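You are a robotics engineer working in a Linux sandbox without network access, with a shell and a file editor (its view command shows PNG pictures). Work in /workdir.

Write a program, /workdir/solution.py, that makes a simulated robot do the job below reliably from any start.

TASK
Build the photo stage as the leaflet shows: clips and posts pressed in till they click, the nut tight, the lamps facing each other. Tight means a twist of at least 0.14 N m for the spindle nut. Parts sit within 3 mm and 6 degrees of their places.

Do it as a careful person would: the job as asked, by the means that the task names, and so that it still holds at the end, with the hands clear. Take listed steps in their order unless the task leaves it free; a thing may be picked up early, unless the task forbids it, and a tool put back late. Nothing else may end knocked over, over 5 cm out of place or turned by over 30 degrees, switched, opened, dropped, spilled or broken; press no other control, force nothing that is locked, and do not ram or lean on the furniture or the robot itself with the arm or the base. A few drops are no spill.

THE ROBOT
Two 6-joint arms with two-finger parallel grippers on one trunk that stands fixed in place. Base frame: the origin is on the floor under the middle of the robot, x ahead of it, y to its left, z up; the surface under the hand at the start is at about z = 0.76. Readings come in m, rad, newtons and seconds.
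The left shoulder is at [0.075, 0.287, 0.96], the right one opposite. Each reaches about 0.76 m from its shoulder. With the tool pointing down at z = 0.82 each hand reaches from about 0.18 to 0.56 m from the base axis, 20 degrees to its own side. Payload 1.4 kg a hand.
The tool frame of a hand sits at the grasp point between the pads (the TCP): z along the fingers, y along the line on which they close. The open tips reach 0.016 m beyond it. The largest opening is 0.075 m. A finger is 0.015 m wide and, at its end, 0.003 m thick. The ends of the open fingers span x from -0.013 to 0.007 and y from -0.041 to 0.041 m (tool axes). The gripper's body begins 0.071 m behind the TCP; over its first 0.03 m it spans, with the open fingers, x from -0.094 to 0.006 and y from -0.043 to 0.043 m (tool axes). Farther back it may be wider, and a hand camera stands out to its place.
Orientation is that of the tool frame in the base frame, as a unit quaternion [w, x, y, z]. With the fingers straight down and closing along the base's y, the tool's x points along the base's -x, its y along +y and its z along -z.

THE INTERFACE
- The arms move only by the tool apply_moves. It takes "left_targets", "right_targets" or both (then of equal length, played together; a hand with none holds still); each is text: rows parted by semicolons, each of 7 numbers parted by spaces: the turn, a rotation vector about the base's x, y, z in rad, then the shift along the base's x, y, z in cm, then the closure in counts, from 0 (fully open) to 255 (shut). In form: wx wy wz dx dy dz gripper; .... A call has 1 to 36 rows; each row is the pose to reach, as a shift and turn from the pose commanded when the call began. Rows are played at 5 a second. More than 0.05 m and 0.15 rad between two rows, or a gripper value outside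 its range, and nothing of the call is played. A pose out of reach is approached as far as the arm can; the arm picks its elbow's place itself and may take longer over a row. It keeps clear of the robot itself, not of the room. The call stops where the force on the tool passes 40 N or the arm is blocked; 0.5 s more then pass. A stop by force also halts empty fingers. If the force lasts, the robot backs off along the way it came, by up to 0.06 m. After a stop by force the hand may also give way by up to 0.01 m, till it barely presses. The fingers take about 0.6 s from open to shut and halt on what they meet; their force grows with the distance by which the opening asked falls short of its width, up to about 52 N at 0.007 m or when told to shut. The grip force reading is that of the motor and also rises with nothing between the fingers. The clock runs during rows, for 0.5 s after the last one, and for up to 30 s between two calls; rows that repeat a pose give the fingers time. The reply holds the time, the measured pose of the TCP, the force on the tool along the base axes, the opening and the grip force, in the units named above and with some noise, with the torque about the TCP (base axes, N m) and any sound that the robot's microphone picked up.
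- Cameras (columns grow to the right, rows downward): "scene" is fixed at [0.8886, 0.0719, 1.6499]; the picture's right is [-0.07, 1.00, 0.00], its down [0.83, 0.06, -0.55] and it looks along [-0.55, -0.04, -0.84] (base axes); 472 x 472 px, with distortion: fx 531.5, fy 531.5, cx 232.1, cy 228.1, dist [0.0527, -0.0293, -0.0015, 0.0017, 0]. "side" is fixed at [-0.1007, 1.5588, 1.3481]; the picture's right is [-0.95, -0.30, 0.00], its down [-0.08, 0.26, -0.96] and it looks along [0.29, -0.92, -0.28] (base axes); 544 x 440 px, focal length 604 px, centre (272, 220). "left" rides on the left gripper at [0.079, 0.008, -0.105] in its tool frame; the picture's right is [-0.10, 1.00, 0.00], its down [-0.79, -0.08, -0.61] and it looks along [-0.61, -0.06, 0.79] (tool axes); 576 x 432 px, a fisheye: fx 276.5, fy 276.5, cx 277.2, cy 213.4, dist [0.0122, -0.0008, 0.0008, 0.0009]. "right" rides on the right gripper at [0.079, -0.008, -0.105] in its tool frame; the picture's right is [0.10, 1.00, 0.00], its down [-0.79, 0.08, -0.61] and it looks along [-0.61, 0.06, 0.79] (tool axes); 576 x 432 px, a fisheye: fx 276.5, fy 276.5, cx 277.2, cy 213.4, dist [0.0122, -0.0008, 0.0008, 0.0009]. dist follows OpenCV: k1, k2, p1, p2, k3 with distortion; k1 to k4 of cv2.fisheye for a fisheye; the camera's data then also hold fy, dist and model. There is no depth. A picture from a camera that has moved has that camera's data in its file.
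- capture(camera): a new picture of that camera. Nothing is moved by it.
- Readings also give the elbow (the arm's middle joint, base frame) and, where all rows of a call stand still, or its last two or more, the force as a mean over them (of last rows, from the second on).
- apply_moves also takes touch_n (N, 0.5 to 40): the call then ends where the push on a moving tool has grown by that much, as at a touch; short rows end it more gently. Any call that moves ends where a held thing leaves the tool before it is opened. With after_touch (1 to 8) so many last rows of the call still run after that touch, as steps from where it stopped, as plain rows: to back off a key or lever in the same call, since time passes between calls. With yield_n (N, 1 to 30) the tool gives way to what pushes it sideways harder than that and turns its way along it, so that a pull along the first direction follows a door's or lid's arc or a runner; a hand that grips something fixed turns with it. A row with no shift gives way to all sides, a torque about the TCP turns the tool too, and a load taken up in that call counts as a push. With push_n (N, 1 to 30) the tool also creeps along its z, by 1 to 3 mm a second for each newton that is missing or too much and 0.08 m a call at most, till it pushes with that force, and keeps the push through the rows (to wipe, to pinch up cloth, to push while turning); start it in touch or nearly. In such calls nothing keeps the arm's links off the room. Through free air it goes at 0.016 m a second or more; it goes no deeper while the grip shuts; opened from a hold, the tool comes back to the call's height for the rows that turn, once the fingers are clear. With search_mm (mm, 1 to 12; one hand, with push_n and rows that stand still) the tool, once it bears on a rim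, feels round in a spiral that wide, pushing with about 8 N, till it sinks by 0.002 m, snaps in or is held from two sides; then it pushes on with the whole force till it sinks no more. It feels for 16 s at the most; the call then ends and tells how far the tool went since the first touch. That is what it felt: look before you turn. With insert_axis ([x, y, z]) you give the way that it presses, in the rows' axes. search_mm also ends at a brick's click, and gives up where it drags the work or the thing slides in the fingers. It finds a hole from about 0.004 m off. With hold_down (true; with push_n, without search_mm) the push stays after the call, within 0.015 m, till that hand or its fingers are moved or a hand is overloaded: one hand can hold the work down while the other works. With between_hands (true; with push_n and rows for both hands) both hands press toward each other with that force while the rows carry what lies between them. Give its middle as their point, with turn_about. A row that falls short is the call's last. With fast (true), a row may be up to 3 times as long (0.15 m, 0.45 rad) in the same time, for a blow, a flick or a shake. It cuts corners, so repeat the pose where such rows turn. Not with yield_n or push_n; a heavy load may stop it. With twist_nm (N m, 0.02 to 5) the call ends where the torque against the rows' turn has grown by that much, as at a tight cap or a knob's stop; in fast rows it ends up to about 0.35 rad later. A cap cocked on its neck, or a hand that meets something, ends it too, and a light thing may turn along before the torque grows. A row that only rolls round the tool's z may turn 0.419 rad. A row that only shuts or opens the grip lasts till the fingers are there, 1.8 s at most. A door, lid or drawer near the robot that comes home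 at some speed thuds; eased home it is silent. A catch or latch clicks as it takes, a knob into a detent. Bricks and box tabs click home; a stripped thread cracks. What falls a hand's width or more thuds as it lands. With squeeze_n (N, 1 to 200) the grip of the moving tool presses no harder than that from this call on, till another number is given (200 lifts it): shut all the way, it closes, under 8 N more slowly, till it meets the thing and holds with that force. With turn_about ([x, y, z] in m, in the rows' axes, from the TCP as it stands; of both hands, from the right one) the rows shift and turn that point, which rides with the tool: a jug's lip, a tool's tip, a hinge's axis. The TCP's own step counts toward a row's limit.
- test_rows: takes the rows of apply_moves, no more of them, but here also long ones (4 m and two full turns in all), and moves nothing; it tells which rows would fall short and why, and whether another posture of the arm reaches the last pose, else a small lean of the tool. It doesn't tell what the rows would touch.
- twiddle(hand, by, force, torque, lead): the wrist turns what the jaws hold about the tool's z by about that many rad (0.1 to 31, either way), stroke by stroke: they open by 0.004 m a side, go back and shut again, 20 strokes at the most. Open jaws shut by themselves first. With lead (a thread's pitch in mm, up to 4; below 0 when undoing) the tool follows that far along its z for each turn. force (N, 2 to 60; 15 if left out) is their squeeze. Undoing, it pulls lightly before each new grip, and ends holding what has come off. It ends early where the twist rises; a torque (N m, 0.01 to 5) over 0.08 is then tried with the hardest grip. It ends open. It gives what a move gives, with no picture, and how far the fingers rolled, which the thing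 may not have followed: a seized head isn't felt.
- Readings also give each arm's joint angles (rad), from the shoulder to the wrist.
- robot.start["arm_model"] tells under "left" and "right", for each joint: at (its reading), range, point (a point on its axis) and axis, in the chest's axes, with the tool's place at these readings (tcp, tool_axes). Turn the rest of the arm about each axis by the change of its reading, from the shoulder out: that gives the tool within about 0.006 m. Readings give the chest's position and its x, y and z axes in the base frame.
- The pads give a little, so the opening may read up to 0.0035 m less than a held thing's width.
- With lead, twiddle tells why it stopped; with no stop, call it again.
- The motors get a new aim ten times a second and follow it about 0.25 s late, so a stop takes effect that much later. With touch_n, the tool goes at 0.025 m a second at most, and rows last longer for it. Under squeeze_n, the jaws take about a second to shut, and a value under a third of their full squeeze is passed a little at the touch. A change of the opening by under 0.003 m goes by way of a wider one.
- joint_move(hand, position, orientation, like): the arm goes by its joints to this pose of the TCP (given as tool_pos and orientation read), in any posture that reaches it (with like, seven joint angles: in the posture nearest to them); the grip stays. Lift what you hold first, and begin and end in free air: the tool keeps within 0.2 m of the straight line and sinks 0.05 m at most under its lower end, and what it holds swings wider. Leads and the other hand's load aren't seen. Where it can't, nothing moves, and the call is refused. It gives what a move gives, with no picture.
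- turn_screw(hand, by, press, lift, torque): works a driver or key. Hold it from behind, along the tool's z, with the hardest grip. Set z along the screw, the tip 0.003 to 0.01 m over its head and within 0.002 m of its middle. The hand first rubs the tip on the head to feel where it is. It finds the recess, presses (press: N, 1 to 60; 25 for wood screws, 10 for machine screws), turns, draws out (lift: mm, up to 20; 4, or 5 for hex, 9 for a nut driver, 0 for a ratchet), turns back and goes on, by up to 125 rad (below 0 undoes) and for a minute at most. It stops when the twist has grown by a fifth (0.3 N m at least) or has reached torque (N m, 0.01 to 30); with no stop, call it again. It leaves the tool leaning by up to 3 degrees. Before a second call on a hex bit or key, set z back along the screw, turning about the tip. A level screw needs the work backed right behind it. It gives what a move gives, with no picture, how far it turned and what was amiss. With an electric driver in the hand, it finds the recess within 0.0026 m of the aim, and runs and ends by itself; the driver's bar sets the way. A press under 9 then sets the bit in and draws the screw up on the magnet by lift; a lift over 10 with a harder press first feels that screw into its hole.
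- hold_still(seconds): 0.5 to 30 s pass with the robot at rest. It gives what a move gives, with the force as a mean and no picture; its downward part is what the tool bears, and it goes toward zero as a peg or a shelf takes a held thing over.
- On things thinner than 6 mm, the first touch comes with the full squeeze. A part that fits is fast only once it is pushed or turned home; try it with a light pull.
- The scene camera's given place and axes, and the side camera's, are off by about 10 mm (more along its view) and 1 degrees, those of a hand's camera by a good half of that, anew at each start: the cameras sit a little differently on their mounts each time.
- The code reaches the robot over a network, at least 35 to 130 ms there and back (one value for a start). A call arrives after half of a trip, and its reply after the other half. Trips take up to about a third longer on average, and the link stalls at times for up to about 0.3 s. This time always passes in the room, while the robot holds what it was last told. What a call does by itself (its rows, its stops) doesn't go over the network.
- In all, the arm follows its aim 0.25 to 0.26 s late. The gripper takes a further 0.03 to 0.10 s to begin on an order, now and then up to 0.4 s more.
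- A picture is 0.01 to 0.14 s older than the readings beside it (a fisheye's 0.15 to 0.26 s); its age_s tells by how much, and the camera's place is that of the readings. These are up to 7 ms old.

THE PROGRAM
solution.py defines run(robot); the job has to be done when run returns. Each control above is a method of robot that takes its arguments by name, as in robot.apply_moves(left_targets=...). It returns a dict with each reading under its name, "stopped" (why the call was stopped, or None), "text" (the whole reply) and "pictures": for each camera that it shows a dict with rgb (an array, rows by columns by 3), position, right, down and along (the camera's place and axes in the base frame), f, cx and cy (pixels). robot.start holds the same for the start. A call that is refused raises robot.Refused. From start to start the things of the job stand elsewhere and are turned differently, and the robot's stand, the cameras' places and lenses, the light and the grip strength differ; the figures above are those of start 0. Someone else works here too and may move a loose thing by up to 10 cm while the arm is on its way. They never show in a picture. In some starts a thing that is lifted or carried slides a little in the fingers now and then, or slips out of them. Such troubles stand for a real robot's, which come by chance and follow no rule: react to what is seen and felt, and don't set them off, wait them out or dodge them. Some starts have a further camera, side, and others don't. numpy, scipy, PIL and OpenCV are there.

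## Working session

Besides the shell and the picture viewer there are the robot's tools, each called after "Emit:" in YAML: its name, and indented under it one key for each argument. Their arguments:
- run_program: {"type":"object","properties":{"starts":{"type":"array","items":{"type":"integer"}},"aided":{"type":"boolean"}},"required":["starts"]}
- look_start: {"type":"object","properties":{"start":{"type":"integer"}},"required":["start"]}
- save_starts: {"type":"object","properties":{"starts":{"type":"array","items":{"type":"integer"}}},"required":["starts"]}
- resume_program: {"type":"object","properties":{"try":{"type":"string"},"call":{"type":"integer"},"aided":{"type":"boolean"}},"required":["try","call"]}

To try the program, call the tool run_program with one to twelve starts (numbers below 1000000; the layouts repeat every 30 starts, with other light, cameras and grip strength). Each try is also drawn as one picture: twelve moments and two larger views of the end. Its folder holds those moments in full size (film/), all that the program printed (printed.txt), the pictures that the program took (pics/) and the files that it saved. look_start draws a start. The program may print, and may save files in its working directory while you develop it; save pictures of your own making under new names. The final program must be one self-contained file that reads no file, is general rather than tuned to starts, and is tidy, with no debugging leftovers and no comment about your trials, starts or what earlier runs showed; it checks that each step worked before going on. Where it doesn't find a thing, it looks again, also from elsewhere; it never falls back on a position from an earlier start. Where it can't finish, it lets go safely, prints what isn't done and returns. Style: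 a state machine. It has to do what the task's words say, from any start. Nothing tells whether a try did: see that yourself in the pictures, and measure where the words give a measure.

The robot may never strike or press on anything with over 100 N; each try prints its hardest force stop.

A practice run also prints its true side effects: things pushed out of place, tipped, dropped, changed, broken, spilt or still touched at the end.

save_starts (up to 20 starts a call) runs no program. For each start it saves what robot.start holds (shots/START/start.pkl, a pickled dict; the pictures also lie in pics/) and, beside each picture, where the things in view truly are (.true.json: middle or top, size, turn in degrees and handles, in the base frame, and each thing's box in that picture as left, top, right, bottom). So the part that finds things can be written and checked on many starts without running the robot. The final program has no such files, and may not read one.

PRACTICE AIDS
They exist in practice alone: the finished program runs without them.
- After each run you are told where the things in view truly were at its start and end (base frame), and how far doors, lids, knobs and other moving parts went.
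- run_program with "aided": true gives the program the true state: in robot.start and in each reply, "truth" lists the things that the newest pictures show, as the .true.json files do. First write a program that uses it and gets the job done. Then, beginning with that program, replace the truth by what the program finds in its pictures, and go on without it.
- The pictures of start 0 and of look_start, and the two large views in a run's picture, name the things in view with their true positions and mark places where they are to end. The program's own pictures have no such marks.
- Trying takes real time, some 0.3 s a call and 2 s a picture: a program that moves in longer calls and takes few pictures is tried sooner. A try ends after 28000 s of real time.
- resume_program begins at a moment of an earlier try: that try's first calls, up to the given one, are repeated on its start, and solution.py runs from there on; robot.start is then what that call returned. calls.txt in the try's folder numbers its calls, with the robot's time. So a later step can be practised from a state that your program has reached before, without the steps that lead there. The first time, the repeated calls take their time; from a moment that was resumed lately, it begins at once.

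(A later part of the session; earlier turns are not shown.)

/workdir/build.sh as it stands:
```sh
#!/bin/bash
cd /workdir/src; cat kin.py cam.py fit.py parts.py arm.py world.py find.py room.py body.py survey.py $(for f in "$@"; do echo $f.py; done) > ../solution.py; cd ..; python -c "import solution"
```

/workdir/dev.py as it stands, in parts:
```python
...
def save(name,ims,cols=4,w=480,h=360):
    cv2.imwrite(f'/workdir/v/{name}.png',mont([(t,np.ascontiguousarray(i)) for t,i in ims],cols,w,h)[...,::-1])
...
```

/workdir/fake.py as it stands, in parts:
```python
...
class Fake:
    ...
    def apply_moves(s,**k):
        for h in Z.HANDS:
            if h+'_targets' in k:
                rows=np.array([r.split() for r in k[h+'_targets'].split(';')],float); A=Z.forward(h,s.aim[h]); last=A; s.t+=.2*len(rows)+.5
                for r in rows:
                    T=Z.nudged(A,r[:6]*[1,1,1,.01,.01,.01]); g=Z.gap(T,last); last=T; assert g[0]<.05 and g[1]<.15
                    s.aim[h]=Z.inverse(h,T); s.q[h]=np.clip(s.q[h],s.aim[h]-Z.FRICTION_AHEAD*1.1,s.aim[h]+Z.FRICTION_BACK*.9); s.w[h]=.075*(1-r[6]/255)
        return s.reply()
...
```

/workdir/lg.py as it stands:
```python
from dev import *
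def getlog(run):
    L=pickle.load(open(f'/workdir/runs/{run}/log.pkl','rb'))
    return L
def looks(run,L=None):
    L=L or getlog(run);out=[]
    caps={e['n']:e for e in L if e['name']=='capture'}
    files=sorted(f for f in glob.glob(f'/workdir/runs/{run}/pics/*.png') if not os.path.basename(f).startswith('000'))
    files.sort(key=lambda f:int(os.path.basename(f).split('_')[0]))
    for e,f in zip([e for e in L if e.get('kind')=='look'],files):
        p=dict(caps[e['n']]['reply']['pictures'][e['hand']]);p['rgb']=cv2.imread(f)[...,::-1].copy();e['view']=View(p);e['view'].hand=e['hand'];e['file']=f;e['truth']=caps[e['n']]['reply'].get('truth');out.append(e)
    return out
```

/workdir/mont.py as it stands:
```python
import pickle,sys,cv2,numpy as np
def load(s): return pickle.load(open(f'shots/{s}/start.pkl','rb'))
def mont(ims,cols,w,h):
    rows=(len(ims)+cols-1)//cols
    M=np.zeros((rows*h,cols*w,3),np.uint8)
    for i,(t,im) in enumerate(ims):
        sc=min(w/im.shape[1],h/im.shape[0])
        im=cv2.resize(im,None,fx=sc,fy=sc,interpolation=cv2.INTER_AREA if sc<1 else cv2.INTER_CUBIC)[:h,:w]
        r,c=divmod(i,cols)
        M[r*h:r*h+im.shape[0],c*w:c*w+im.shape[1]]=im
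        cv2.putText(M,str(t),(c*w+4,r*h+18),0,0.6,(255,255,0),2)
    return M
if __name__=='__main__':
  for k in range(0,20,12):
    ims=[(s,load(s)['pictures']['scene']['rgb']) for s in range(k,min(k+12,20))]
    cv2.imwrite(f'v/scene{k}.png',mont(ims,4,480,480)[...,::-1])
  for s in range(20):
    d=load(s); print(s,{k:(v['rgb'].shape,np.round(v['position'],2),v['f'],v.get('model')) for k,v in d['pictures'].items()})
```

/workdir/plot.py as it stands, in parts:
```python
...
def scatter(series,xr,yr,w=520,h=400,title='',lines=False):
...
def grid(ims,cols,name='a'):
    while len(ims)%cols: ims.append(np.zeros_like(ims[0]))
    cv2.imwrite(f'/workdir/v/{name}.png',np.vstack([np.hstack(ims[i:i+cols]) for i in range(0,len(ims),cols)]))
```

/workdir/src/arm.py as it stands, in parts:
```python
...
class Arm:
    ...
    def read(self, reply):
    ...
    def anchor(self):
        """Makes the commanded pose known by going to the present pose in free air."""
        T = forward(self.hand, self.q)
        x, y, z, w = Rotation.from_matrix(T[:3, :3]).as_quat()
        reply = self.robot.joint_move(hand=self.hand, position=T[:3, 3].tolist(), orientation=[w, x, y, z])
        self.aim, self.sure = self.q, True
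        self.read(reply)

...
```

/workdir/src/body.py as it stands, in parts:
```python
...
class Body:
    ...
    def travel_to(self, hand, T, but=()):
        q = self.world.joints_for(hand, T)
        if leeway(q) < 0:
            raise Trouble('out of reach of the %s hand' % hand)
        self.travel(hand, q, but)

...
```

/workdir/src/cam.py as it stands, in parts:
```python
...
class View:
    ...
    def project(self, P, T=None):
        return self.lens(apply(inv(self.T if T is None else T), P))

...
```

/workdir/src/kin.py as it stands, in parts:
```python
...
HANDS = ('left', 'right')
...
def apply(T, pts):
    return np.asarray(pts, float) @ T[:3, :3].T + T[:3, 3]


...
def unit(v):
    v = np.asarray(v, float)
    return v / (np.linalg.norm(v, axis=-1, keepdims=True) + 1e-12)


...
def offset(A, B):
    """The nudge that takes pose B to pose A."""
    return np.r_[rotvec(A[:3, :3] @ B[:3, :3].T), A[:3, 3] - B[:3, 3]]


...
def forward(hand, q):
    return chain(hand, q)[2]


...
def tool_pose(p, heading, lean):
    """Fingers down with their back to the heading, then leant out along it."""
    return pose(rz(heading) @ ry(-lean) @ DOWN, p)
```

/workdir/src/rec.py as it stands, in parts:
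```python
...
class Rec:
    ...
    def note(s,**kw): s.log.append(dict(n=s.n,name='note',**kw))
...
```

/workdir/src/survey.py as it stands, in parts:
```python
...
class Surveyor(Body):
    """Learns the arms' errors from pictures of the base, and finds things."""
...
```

```bash
cd /workdir && cat > src/e4.py <<'E'
def work(robot):
    S=Surveyor(robot); A=S.arms
    for h in HANDS: A[h].anchor()
    k=int(abs(robot.start['left_tool_pos'][0])*1e4)%2
    S.travel_to('left',tool_pose([.45,.3,.96],-1.0*k,.1+.1*k)); S.travel_to('right',tool_pose([.56-.2*k,-.22,.93],0.0,.55-.55*k))
    def both(aims,tag):
        kw={}
        for h in HANDS:
            st=forward(h,A[h].aim)
            kw[h+'_targets']=';'.join(' '.join('%.6f'%v for v in offset(forward(h,q),st)*[1,1,1,100,100,100])+' 0' for q in aims[h])
        r=robot.apply_moves(**kw)
        for h in HANDS:
            A[h].aim=aims[h][-1]; A[h].read(r); robot.note(kind='id',tag=tag,hand=h,aim=A[h].aim,q=A[h].q,f=r[h+'_wrist_force'],t=r[h+'_ft_torque'])
    band=np.array([10,32,22,22,17,17])/1000
    for tag,mask in (('a',[1,1,0,0,0,1]),('b',[0,0,1,0,1,0]),('c',[0,0,0,1,0,0])):
        c={h:A[h].q for h in HANDS}
        both({h:list(np.linspace(A[h].aim,c[h],5)[1:]) for h in HANDS},'centre')
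        for u in list(range(1,18))+list(range(16,-18,-1))+list(range(-16,13)):
            both({h:[c[h]+band*mask*u/9] for h in HANDS},tag)
    rng=np.random.default_rng(0); c={h:A[h].q for h in HANDS}; way=np.array([1,1,-1,1,1,1])
    for n in (4,8,16):
        for i in range(8):
            d=rng.normal(0,.003,6)*(i>2)
            both({h:list(np.linspace(A[h].aim,c[h]-way*band*3,5)[1:])+[c[h]-way*band*3] for h in HANDS},'back')
            both({h:[A[h].aim+(c[h]+d+way*band-A[h].aim)*np.sin(np.pi/2*(j+1)/n) for j in range(n)] for h in HANDS},'rep%d'%n)
            both({h:[A[h].aim] for h in HANDS},'hold%d'%n)
def run(robot):
    robot=Rec(robot)
    try: work(robot)
    except Exception: traceback.print_exc(file=__import__('sys').stdout)
    robot.save()
E
./build.sh rec e4 && python fake.py 7 && python fake.py 3 && python -c "
from mont import load
print([(s,int(abs(load(s)['left_tool_pos'][0])*1e4)%2) for s in (0,2,3,7,9,28)])"
```

```text
calls 319 wall 2
570.7999999999977
calls 319 wall 2
568.1999999999978
[(0, 0), (2, 1), (3, 1), (7, 0), (9, 1), (28, 0)]
```

Emit:
run_program:
  starts: [7,2]

```text
start 7: the program ran to its end; ended at 322 s after 319 calls; force stops 0; side effects: none; picture: runs/008_start7/film.png
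truly, at the start (base frame, m): stage base middle [0.442, 0.0, 0.795], turned -90.0 degrees; bearing ring middle [0.57, 0.188, 0.765], turned -75.0 degrees; white platter middle [0.26, 0.246, 0.774], turned -24.0 degrees; red plinth middle [0.243, -0.331, 0.781], turned 119.0 degrees; green backdrop middle [0.437, 0.293, 0.826], turned 0.0 degrees; lamp head middle [0.3, -0.074, 0.784], turned 27.0 degrees; orange filter middle [0.417, -0.261, 0.791], turned -90.0 degrees; lamp head middle [0.323, -0.366, 0.778], turned -144.0 degrees; blue filter middle [0.417, -0.197, 0.791], turned -90.0 degrees; spindle nut middle [0.236, -0.132, 0.772], turned 124.0 degrees; yellow card clip middle [0.572, -0.271, 0.777], turned 4.0 degrees; yellow card clip middle [0.589, -0.124, 0.777], turned 162.0 degrees; lamp post middle [0.494, -0.172, 0.811], turned -90.0 degrees; lamp post middle [0.494, -0.208, 0.811], turned -90.0 degrees; grey kit board middle [0.382, 0.0, 0.771], turned -90.0 degrees; cross screwdriver middle [0.554, -0.385, 0.771], turned 3.0 degrees
truly, at the end (base frame, m): stage base middle [0.442, 0.0, 0.795], turned -90.0 degrees; bearing ring middle [0.57, 0.188, 0.765], turned -75.0 degrees; white platter middle [0.26, 0.246, 0.774], turned -24.0 degrees; red plinth middle [0.243, -0.331, 0.781], turned 119.0 degrees; green backdrop middle [0.437, 0.293, 0.826], turned 0.0 degrees; lamp head middle [0.3, -0.074, 0.784], turned 27.0 degrees; orange filter middle [0.417, -0.261, 0.791], turned -90.0 degrees; lamp head middle [0.323, -0.366, 0.778], turned -144.0 degrees; blue filter middle [0.417, -0.197, 0.791], turned -90.0 degrees; spindle nut middle [0.236, -0.132, 0.772], turned 124.0 degrees; yellow card clip middle [0.572, -0.271, 0.777], turned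 4.0 degrees; yellow card clip middle [0.589, -0.124, 0.777], turned 162.0 degrees; lamp post middle [0.494, -0.172, 0.811], turned -90.0 degrees; lamp post middle [0.494, -0.208, 0.811], turned -90.0 degrees; cross screwdriver middle [0.554, -0.385, 0.771], turned 3.0 degrees; tip-end screw middle [0.589, -0.049, 0.767], turned -92.0 degrees
calls 319 wall 361

start 2: the program ran to its end; ended at 315 s after 319 calls; force stops 0; side effects: none; picture: runs/008_start2/film.png
truly, at the start (base frame, m): stage base middle [0.442, 0.1, 0.795], turned -90.0 degrees; bearing ring middle [0.473, 0.334, 0.771], turned -141.0 degrees; white platter middle [0.298, 0.31, 0.774], turned 171.0 degrees; red plinth middle [0.29, -0.082, 0.782], turned 170.0 degrees; green backdrop middle [0.437, 0.393, 0.826], turned 0.0 degrees; lamp head middle [0.314, 0.168, 0.784], turned 138.0 degrees; orange filter middle [0.417, -0.161, 0.791], turned -90.0 degrees; lamp head middle [0.257, -0.192, 0.784], turned 128.0 degrees; blue filter middle [0.417, -0.097, 0.791], turned -90.0 degrees; spindle nut middle [0.325, -0.005, 0.772], turned 110.0 degrees; yellow card clip middle [0.584, -0.133, 0.777], turned -76.0 degrees; yellow card clip middle [0.494, -0.186, 0.788], turned -90.0 degrees; lamp post middle [0.494, -0.072, 0.811], turned -90.0 degrees; lamp post middle [0.494, -0.108, 0.811], turned -90.0 degrees; grey kit board middle [0.382, 0.1, 0.771], turned -90.0 degrees; cross screwdriver middle [0.554, -0.285, 0.771], turned 3.0 degrees
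truly, at the end (base frame, m): stage base middle [0.442, 0.1, 0.795], turned -90.0 degrees; bearing ring middle [0.473, 0.334, 0.771], turned -141.0 degrees; white platter middle [0.298, 0.31, 0.774], turned 171.0 degrees; red plinth middle [0.29, -0.082, 0.782], turned 170.0 degrees; green backdrop middle [0.437, 0.393, 0.826], turned 0.0 degrees; lamp head middle [0.314, 0.168, 0.784], turned 138.0 degrees; orange filter middle [0.417, -0.161, 0.791], turned -90.0 degrees; lamp head middle [0.257, -0.192, 0.784], turned 128.0 degrees; blue filter middle [0.417, -0.097, 0.791], turned -90.0 degrees; spindle nut middle [0.325, -0.005, 0.772], turned 110.0 degrees; yellow card clip middle [0.584, -0.133, 0.777], turned -76.0 degrees; yellow card clip middle [0.494, -0.186, 0.788], turned -90.0 degrees; lamp post middle [0.494, -0.072, 0.811], turned -90.0 degrees; lamp post middle [0.494, -0.108, 0.811], turned -90.0 degrees; cross screwdriver middle [0.554, -0.285, 0.771], turned 3.0 degrees; flat screwdriver middle [0.559, -0.335, 0.771], turned -2.0 degrees
calls 319 wall 357
```

```bash
cd /workdir && python - <<'E'
from lg import *
from plot import *
ims=[];Ls={r:getlog(r) for r in('008_start7','008_start2')}
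for j,tag in enumerate('aabcba'):
    ser=[]
    for r,L in Ls.items():
        for h in HANDS:
            E=[e for e in L if e.get('kind')=='id' and e['tag']==tag and e['hand']==h]
            a=np.array([e['aim'][j] for e in E]);q=np.array([e['q'][j] for e in E])
            ser.append(((a-q)*1000,(q-q[0])*1000))
    R=[15,45,35,35,25,25][j]
    ims.append(scatter(ser,(-R,R),(-R*1.1,R*1.1),title='J%d q vs lag'%(j+1),lines=True,w=600,h=520))
grid(ims,3)
for r,L in Ls.items():
  for h in HANDS:
    print(r,h,[e for e in L if e.get('kind')=='id' and e['hand']==h][0]['q'].round(2))
    for n in (4,8,16):
        E=np.array([e['aim']-e['q'] for e in L if e.get('kind')=='id' and e['tag']=='rep%d'%n and e['hand']==h])*1000
        F=np.array([e['aim']-e['q'] for e in L if e.get('kind')=='id' and e['tag']=='hold%d'%n and e['hand']==h])*1000
        print('  ',n,F.mean(0).round(1),'sd',F.std(0).round(1),'creep',(E-F).mean(0).round(1))
E
```

```text
008_start7 left [-0.    0.53  1.17  1.3  -0.    0.  ]
   4 [  5.1  23.9 -21.5  22.7  17.1  18.8] sd [1.5 1.3 2.4 3.3 2.7 2.2] creep [ 0.2  0.5 -0.6  1.2  1.6  1.4]
   8 [  8.3  28.2 -25.9  24.5  15.7  17.2] sd [1.7 1.7 2.2 2.5 2.1 1.7] creep [ 0.3  0.9 -1.4  1.5  0.7  0.3]
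   16 [  6.8  24.  -20.6  21.   16.1  18.2] sd [0.9 1.8 3.4 2.9 1.5 2.2] creep [ 0.1  0.1 -0.6  0.6  0.8  0.2]
008_start7 right [ 0.17  0.56  1.29  0.7  -0.09 -0.15]
   4 [  5.9  25.7 -20.1  20.3  18.5  14.2] sd [1.8 4.2 6.6 4.7 2.7 2.2] creep [ 0.3 -0.1 -0.6  0.9  0.5  1.5]
   8 [  6.5  26.2 -17.2  16.6  19.9  15.4] sd [1.  1.4 2.3 2.5 1.3 1.7] creep [ 0.2  1.7 -2.1  2.9  0.8  0.5]
   16 [  7.7  27.4 -18.6  19.5  16.9  17.3] sd [0.7 3.3 4.7 5.  1.5 2.8] creep [ 0.2  0.1 -0.4  0.5  0.3  0. ]
008_start2 left [-0.02  0.43  1.32  1.24 -0.17 -0.98]
   4 [  7.7  23.6 -22.1  15.5  14.8  12.5] sd [1.3 2.4 4.  3.7 1.6 2.1] creep [ 0.4  0.5 -1.   2.2  0.6  0.9]
   8 [  8.2  23.1 -22.2  15.4  16.7  12. ] sd [1.2 2.4 3.5 2.5 1.9 1.2] creep [ 0.   0.5 -0.6  1.8  1.3  0.9]
   16 [  8.7  25.1 -24.3  17.6  15.5  11.4] sd [1.6 1.7 2.  2.  2.9 2.1] creep [ 0.1  0.4 -0.2  0.   0.2  0.3]
008_start2 right [ 0.23  0.31  1.64  1.17  0.   -0.23]
   4 [  7.5  19.1 -19.9  17.4  15.3  13.9] sd [1.6 2.4 2.7 2.  2.1 1.3] creep [ 0.2  1.3 -1.4  1.3  2.3  3.2]
   8 [  7.2  18.2 -19.4  15.6  15.1  15.2] sd [1.6 2.1 3.3 2.3 2.1 1.6] creep [ 0.8  1.4 -1.4  1.7  1.2  0.4]
   16 [  8.3  19.9 -20.8  17.6  16.6  15.7] sd [0.8 3.9 3.3 2.8 1.5 1.1] creep [ 0.2  0.4 -0.4  0.3  0.1  0.2]
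```

View /workdir/v/a.png

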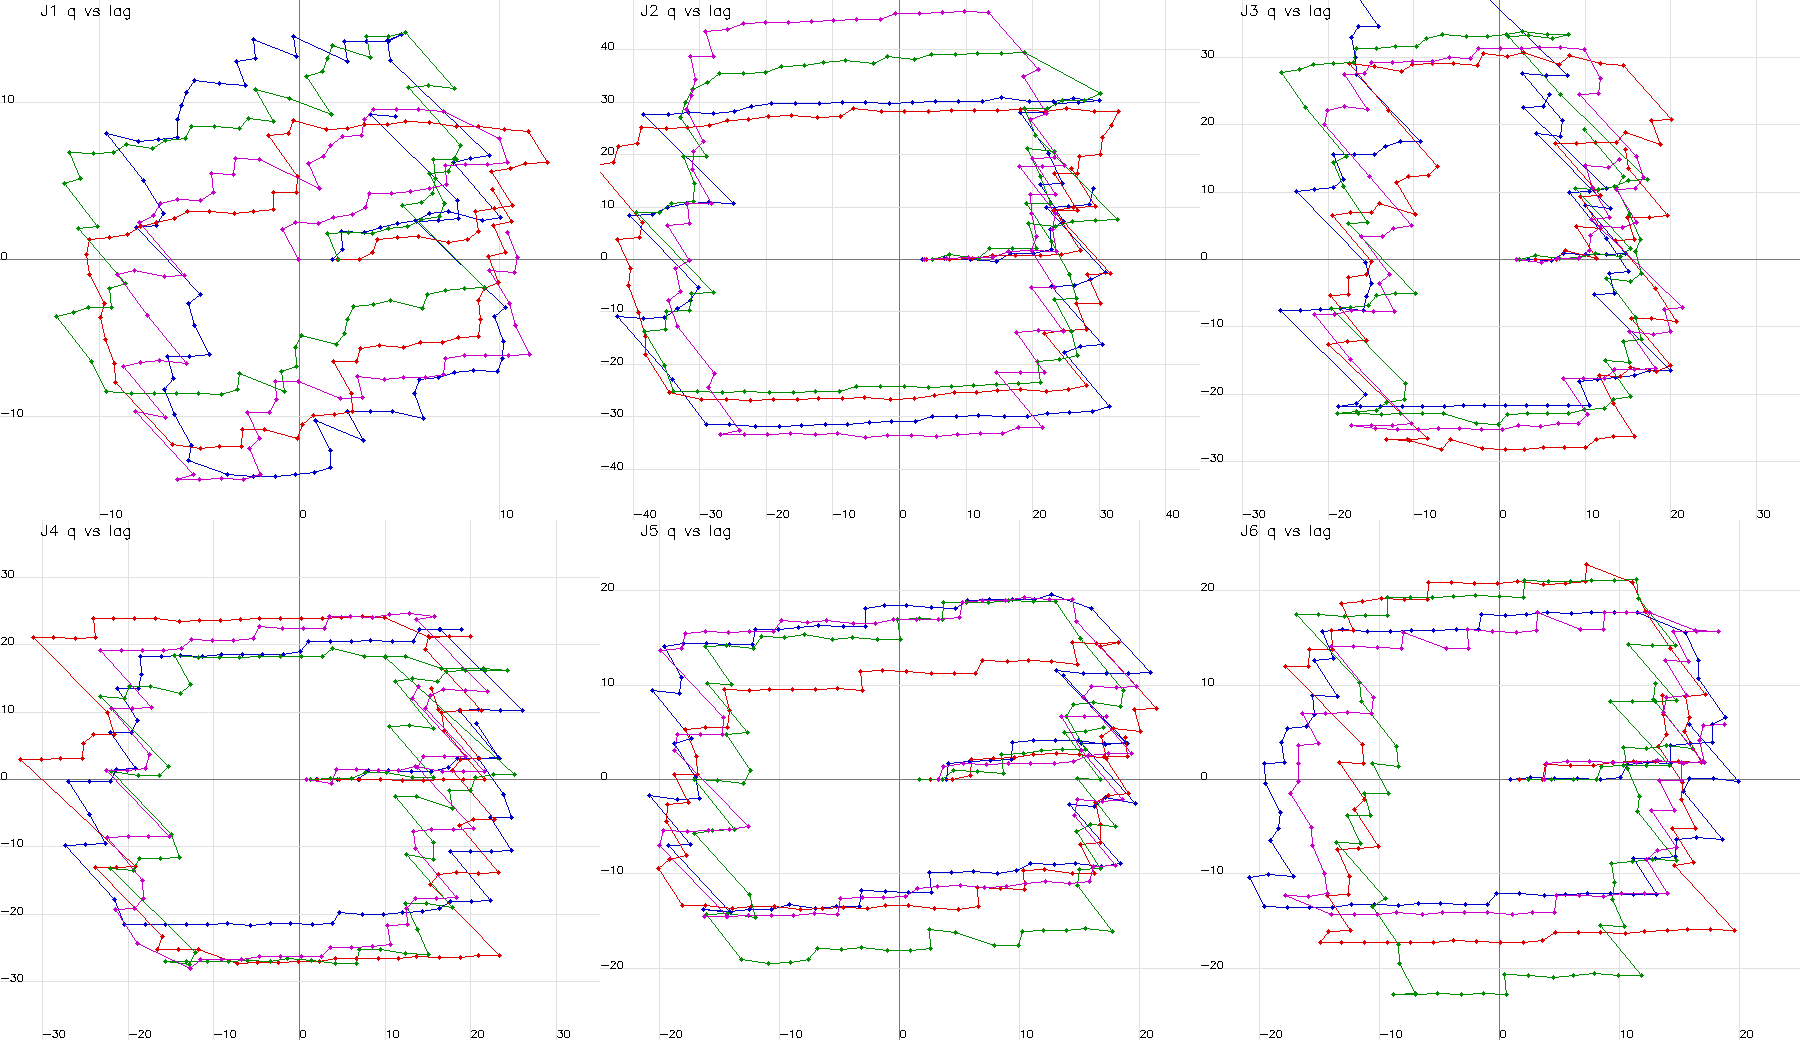

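```bash
cd /workdir && cat > sh.py <<'E'
from lg import *
MID=dict(ring=5,platter=8,nut=6,plinth=16,post=42,clip=17,lamp=18,orange=25,backdrop=60)
RAD=dict(ring=34,platter=70,nut=20,plinth=40,post=52,clip=26,lamp=40,orange=38,backdrop=110)
def crops(kinds,runs=('007_start7','007_start2'),tags=('show',),size=380,gam=.65):
    ims=[]
    for run in runs:
        for e in looks(run):
            k=e['tag'].split()
            if k[0] in kinds and k[1] in tags:
                th=[t for t in e['things'] if t[0]==k[0]]
                th=min(th,key=lambda t:min(np.linalg.norm(t[4][:3,3]-T[:3,3]) for T in e['tools'].values()))
                c=apply(th[4],[0,0,MID[k[0]]/1000]);cam=e['cam'];d=c-cam[:3,3];r=np.linalg.norm(d);z=d/r
                up=th[4][:3,2] if abs(th[4][:3,2]@z)<.9 else th[4][:3,0]
                y=-unit(up-z*(up@z));x=np.cross(y,z)
                g=np.linspace(-1,1,size)*RAD[k[0]]/1000
                P=c+g[None,:,None]*x+g[:,None,None]*y
                im=cv2.remap(e['view'].rgb,e['view'].project(P,cam).astype(np.float32),None,cv2.INTER_CUBIC)
                ims.append((f"{run[-1]} {e['n']} {k[0]}",((im/255.)**gam*255).astype(np.uint8)))
    return ims
if __name__=='__main__':
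    save('a',crops(sys.argv[1].split(','),tags=sys.argv[2].split(',')),5,380,380)
E
python sh.py clip,lamp show
```

```text
(no output)
```

View /workdir/v/a.png

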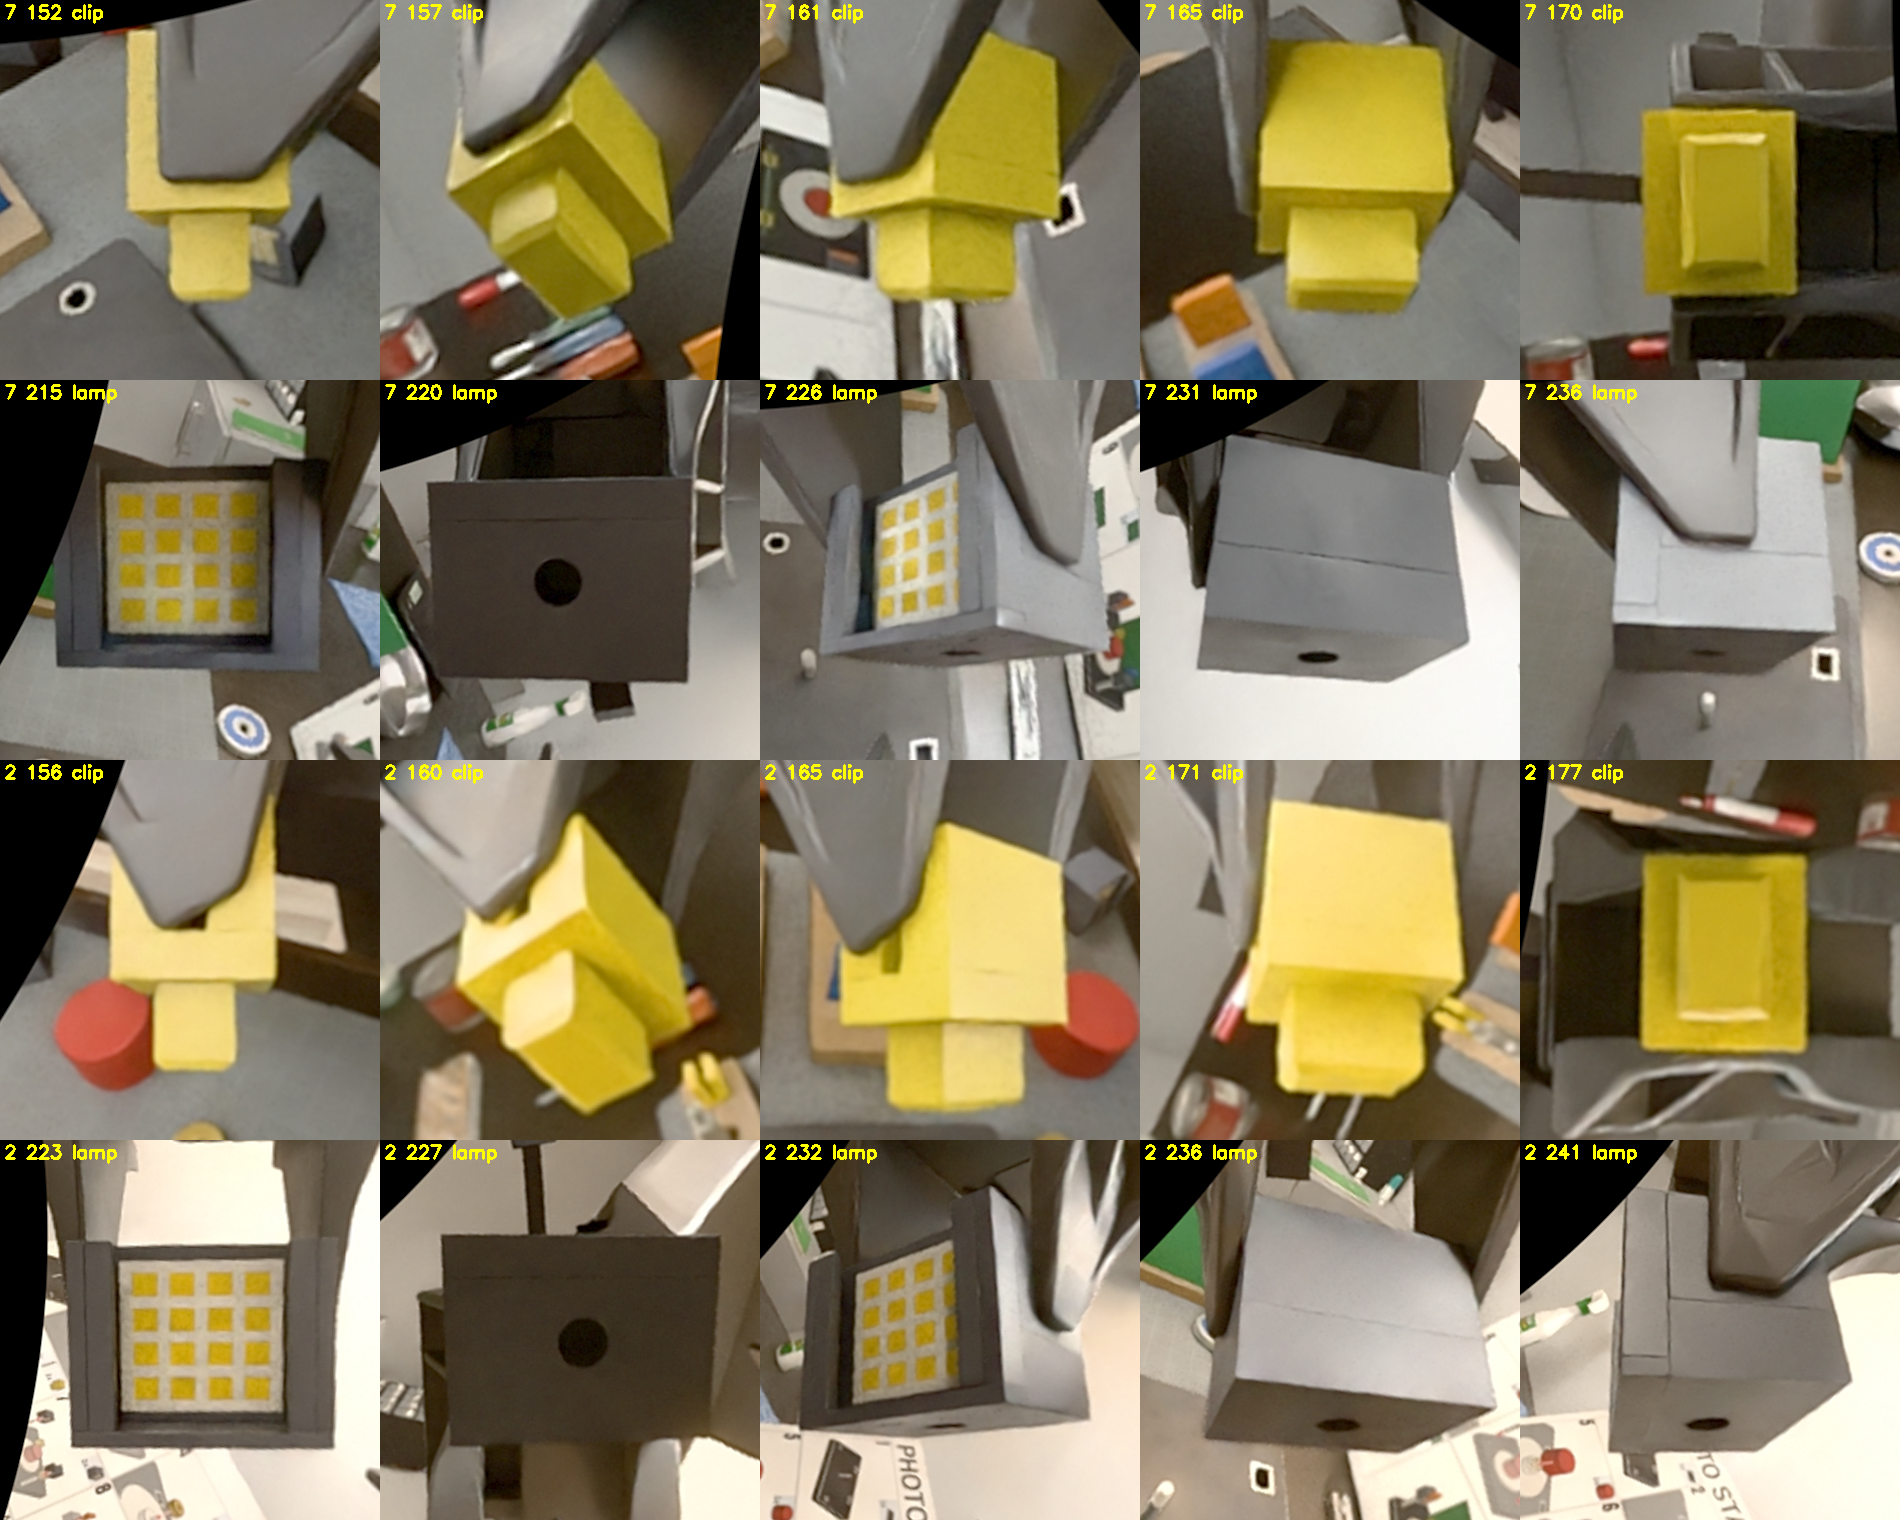

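```bash
cd /workdir && python sh.py orange,post,nut show
```

```text
(no output)
```

View /workdir/v/a.png

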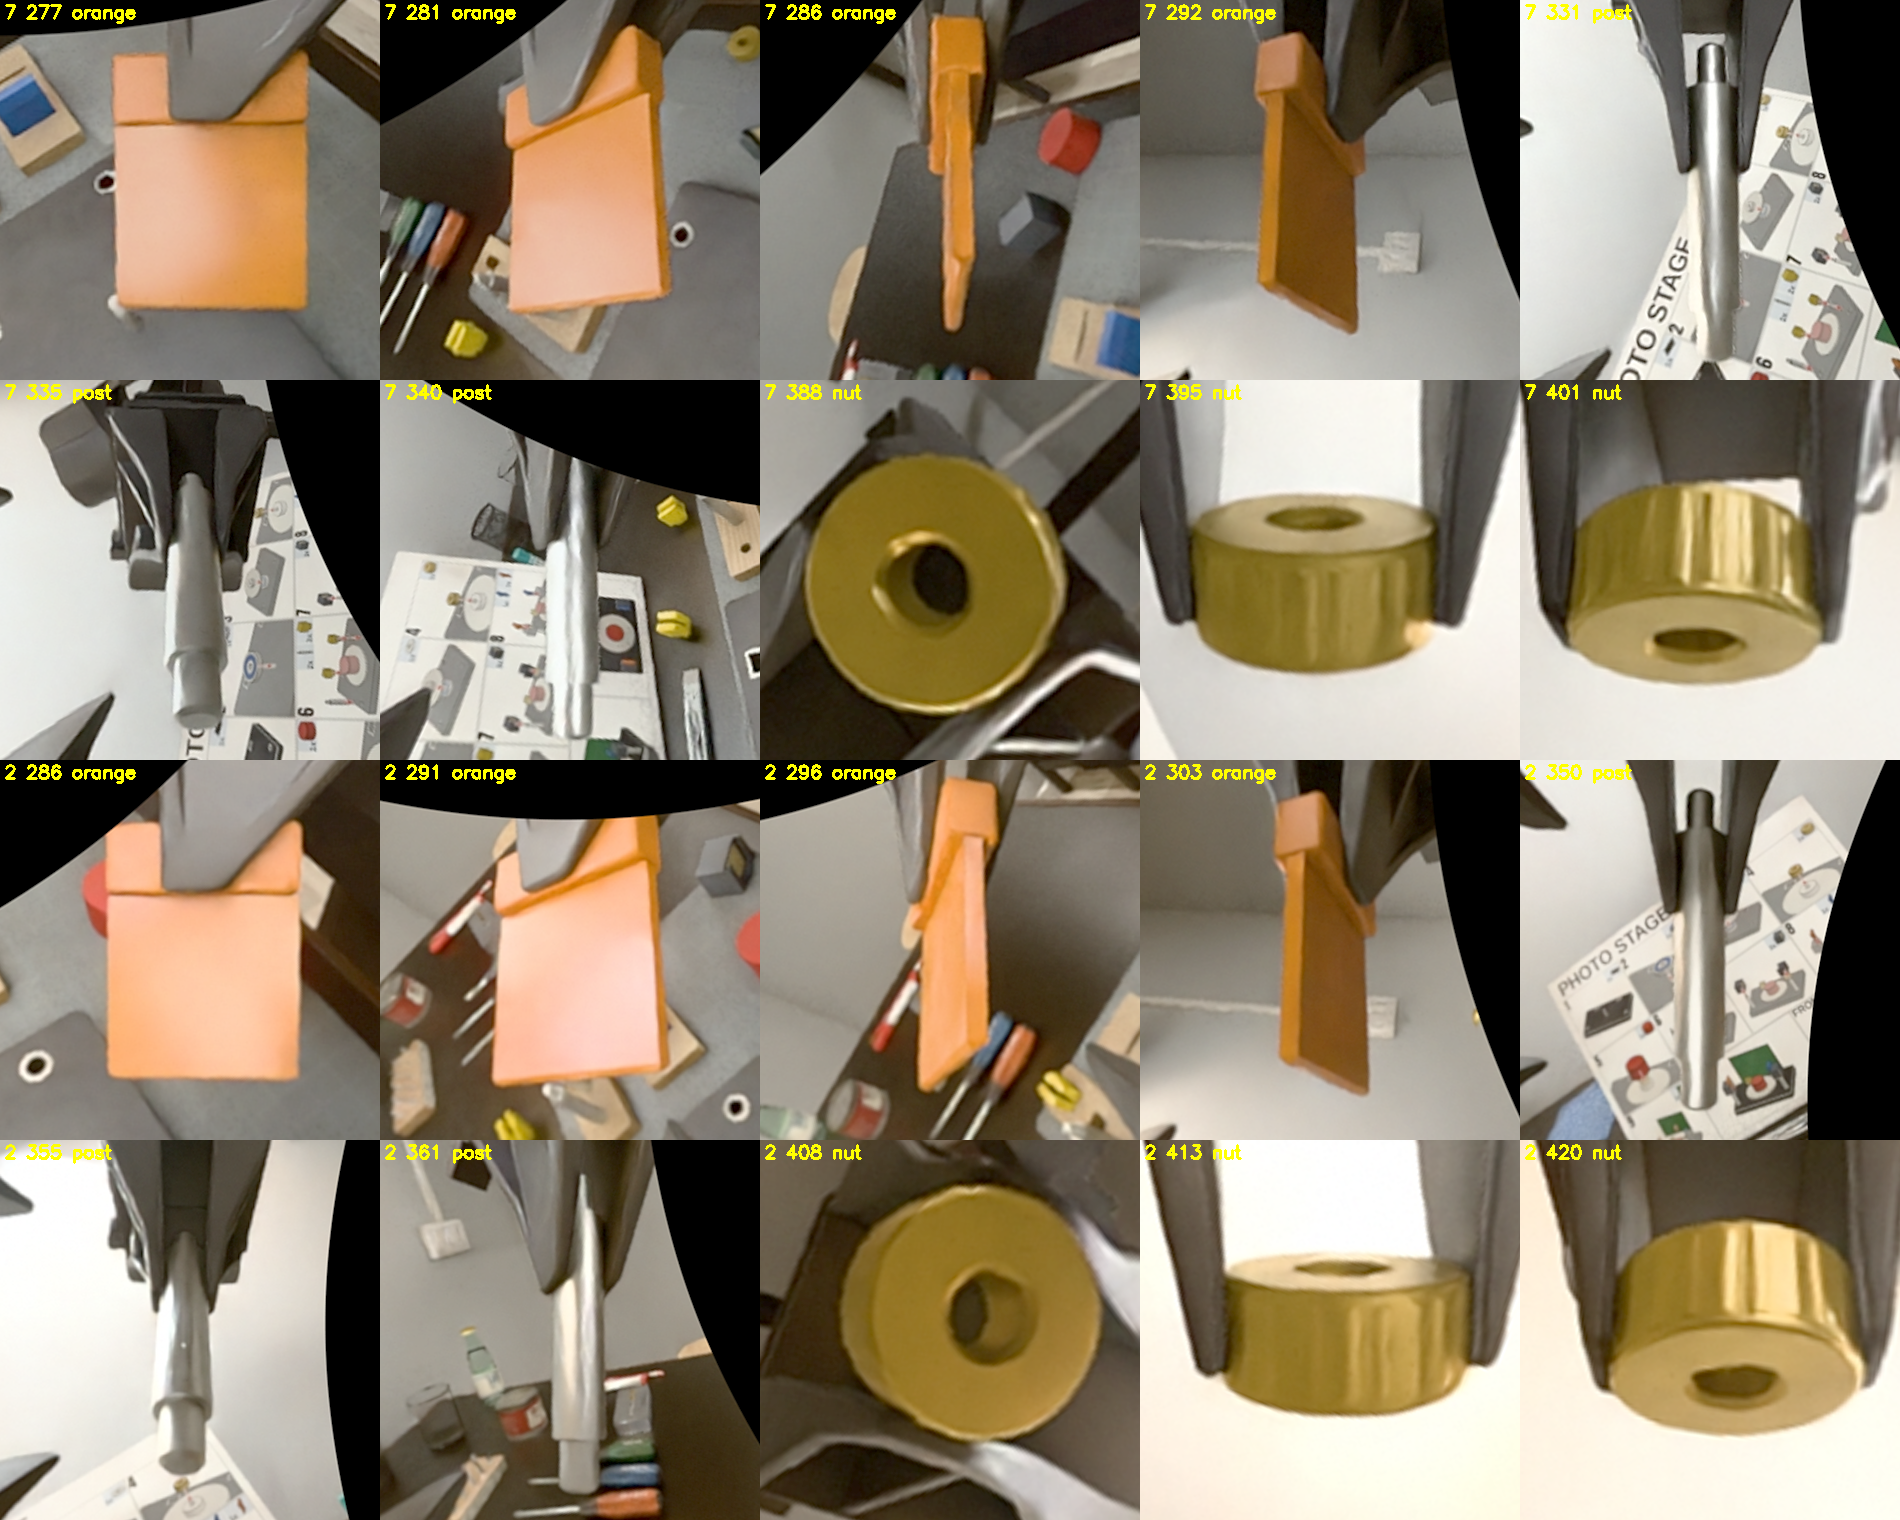

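```bash
cd /workdir && python sh.py plinth,ring,platter,backdrop show
```

```text
(no output)
```

View /workdir/v/a.png

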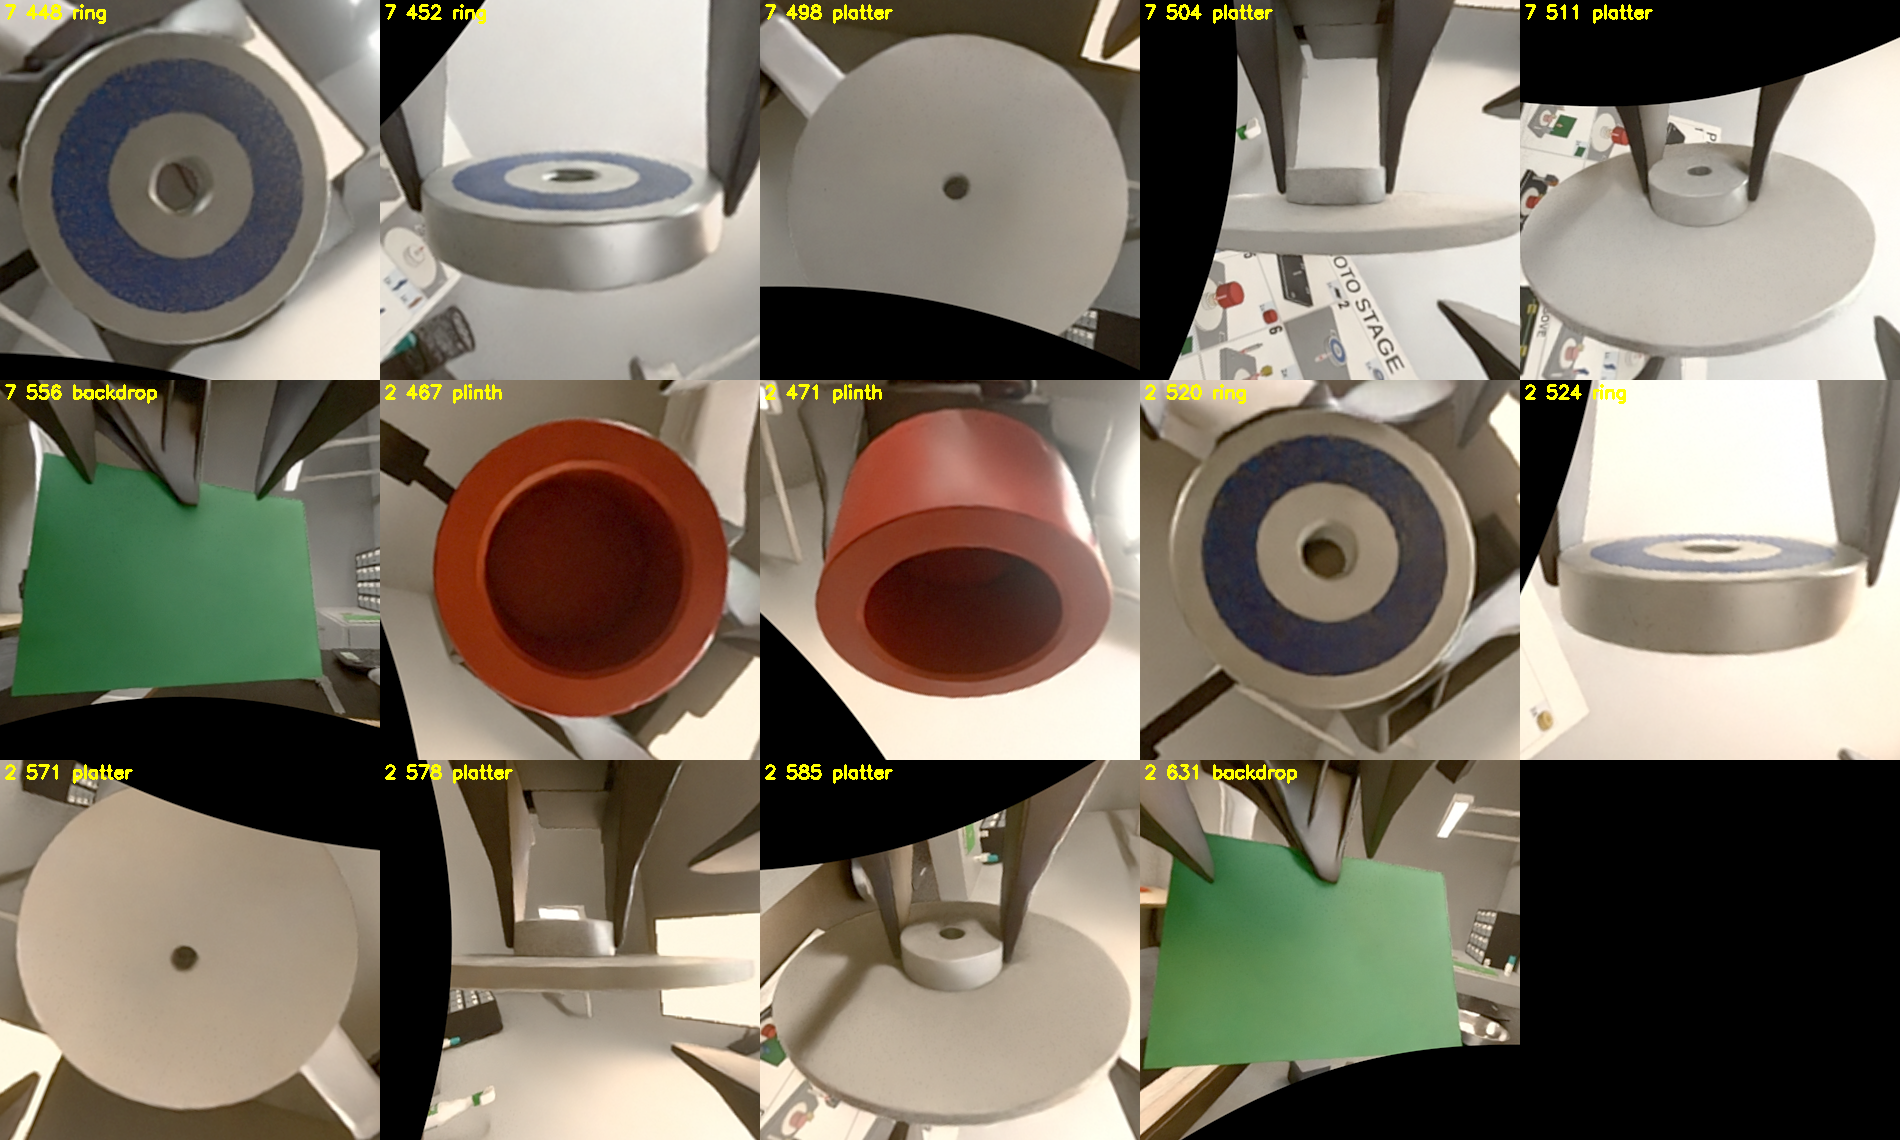

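```bash
cd /workdir && python - <<'E'
from sh import *
a=crops(['clip','lamp'],tags=('pre','own'),size=470)
b=[(e['tag'],((e['view'].rgb[::-1,::-1]/255.)**.7*255).astype(np.uint8)[90:,60:520]) for e in looks('007_start2') if e['tag'].endswith('own')]
save('a',[x for i,x in enumerate(a) if i%3]+b[1:],4,470,400)
E
```

```text
(no output)
```

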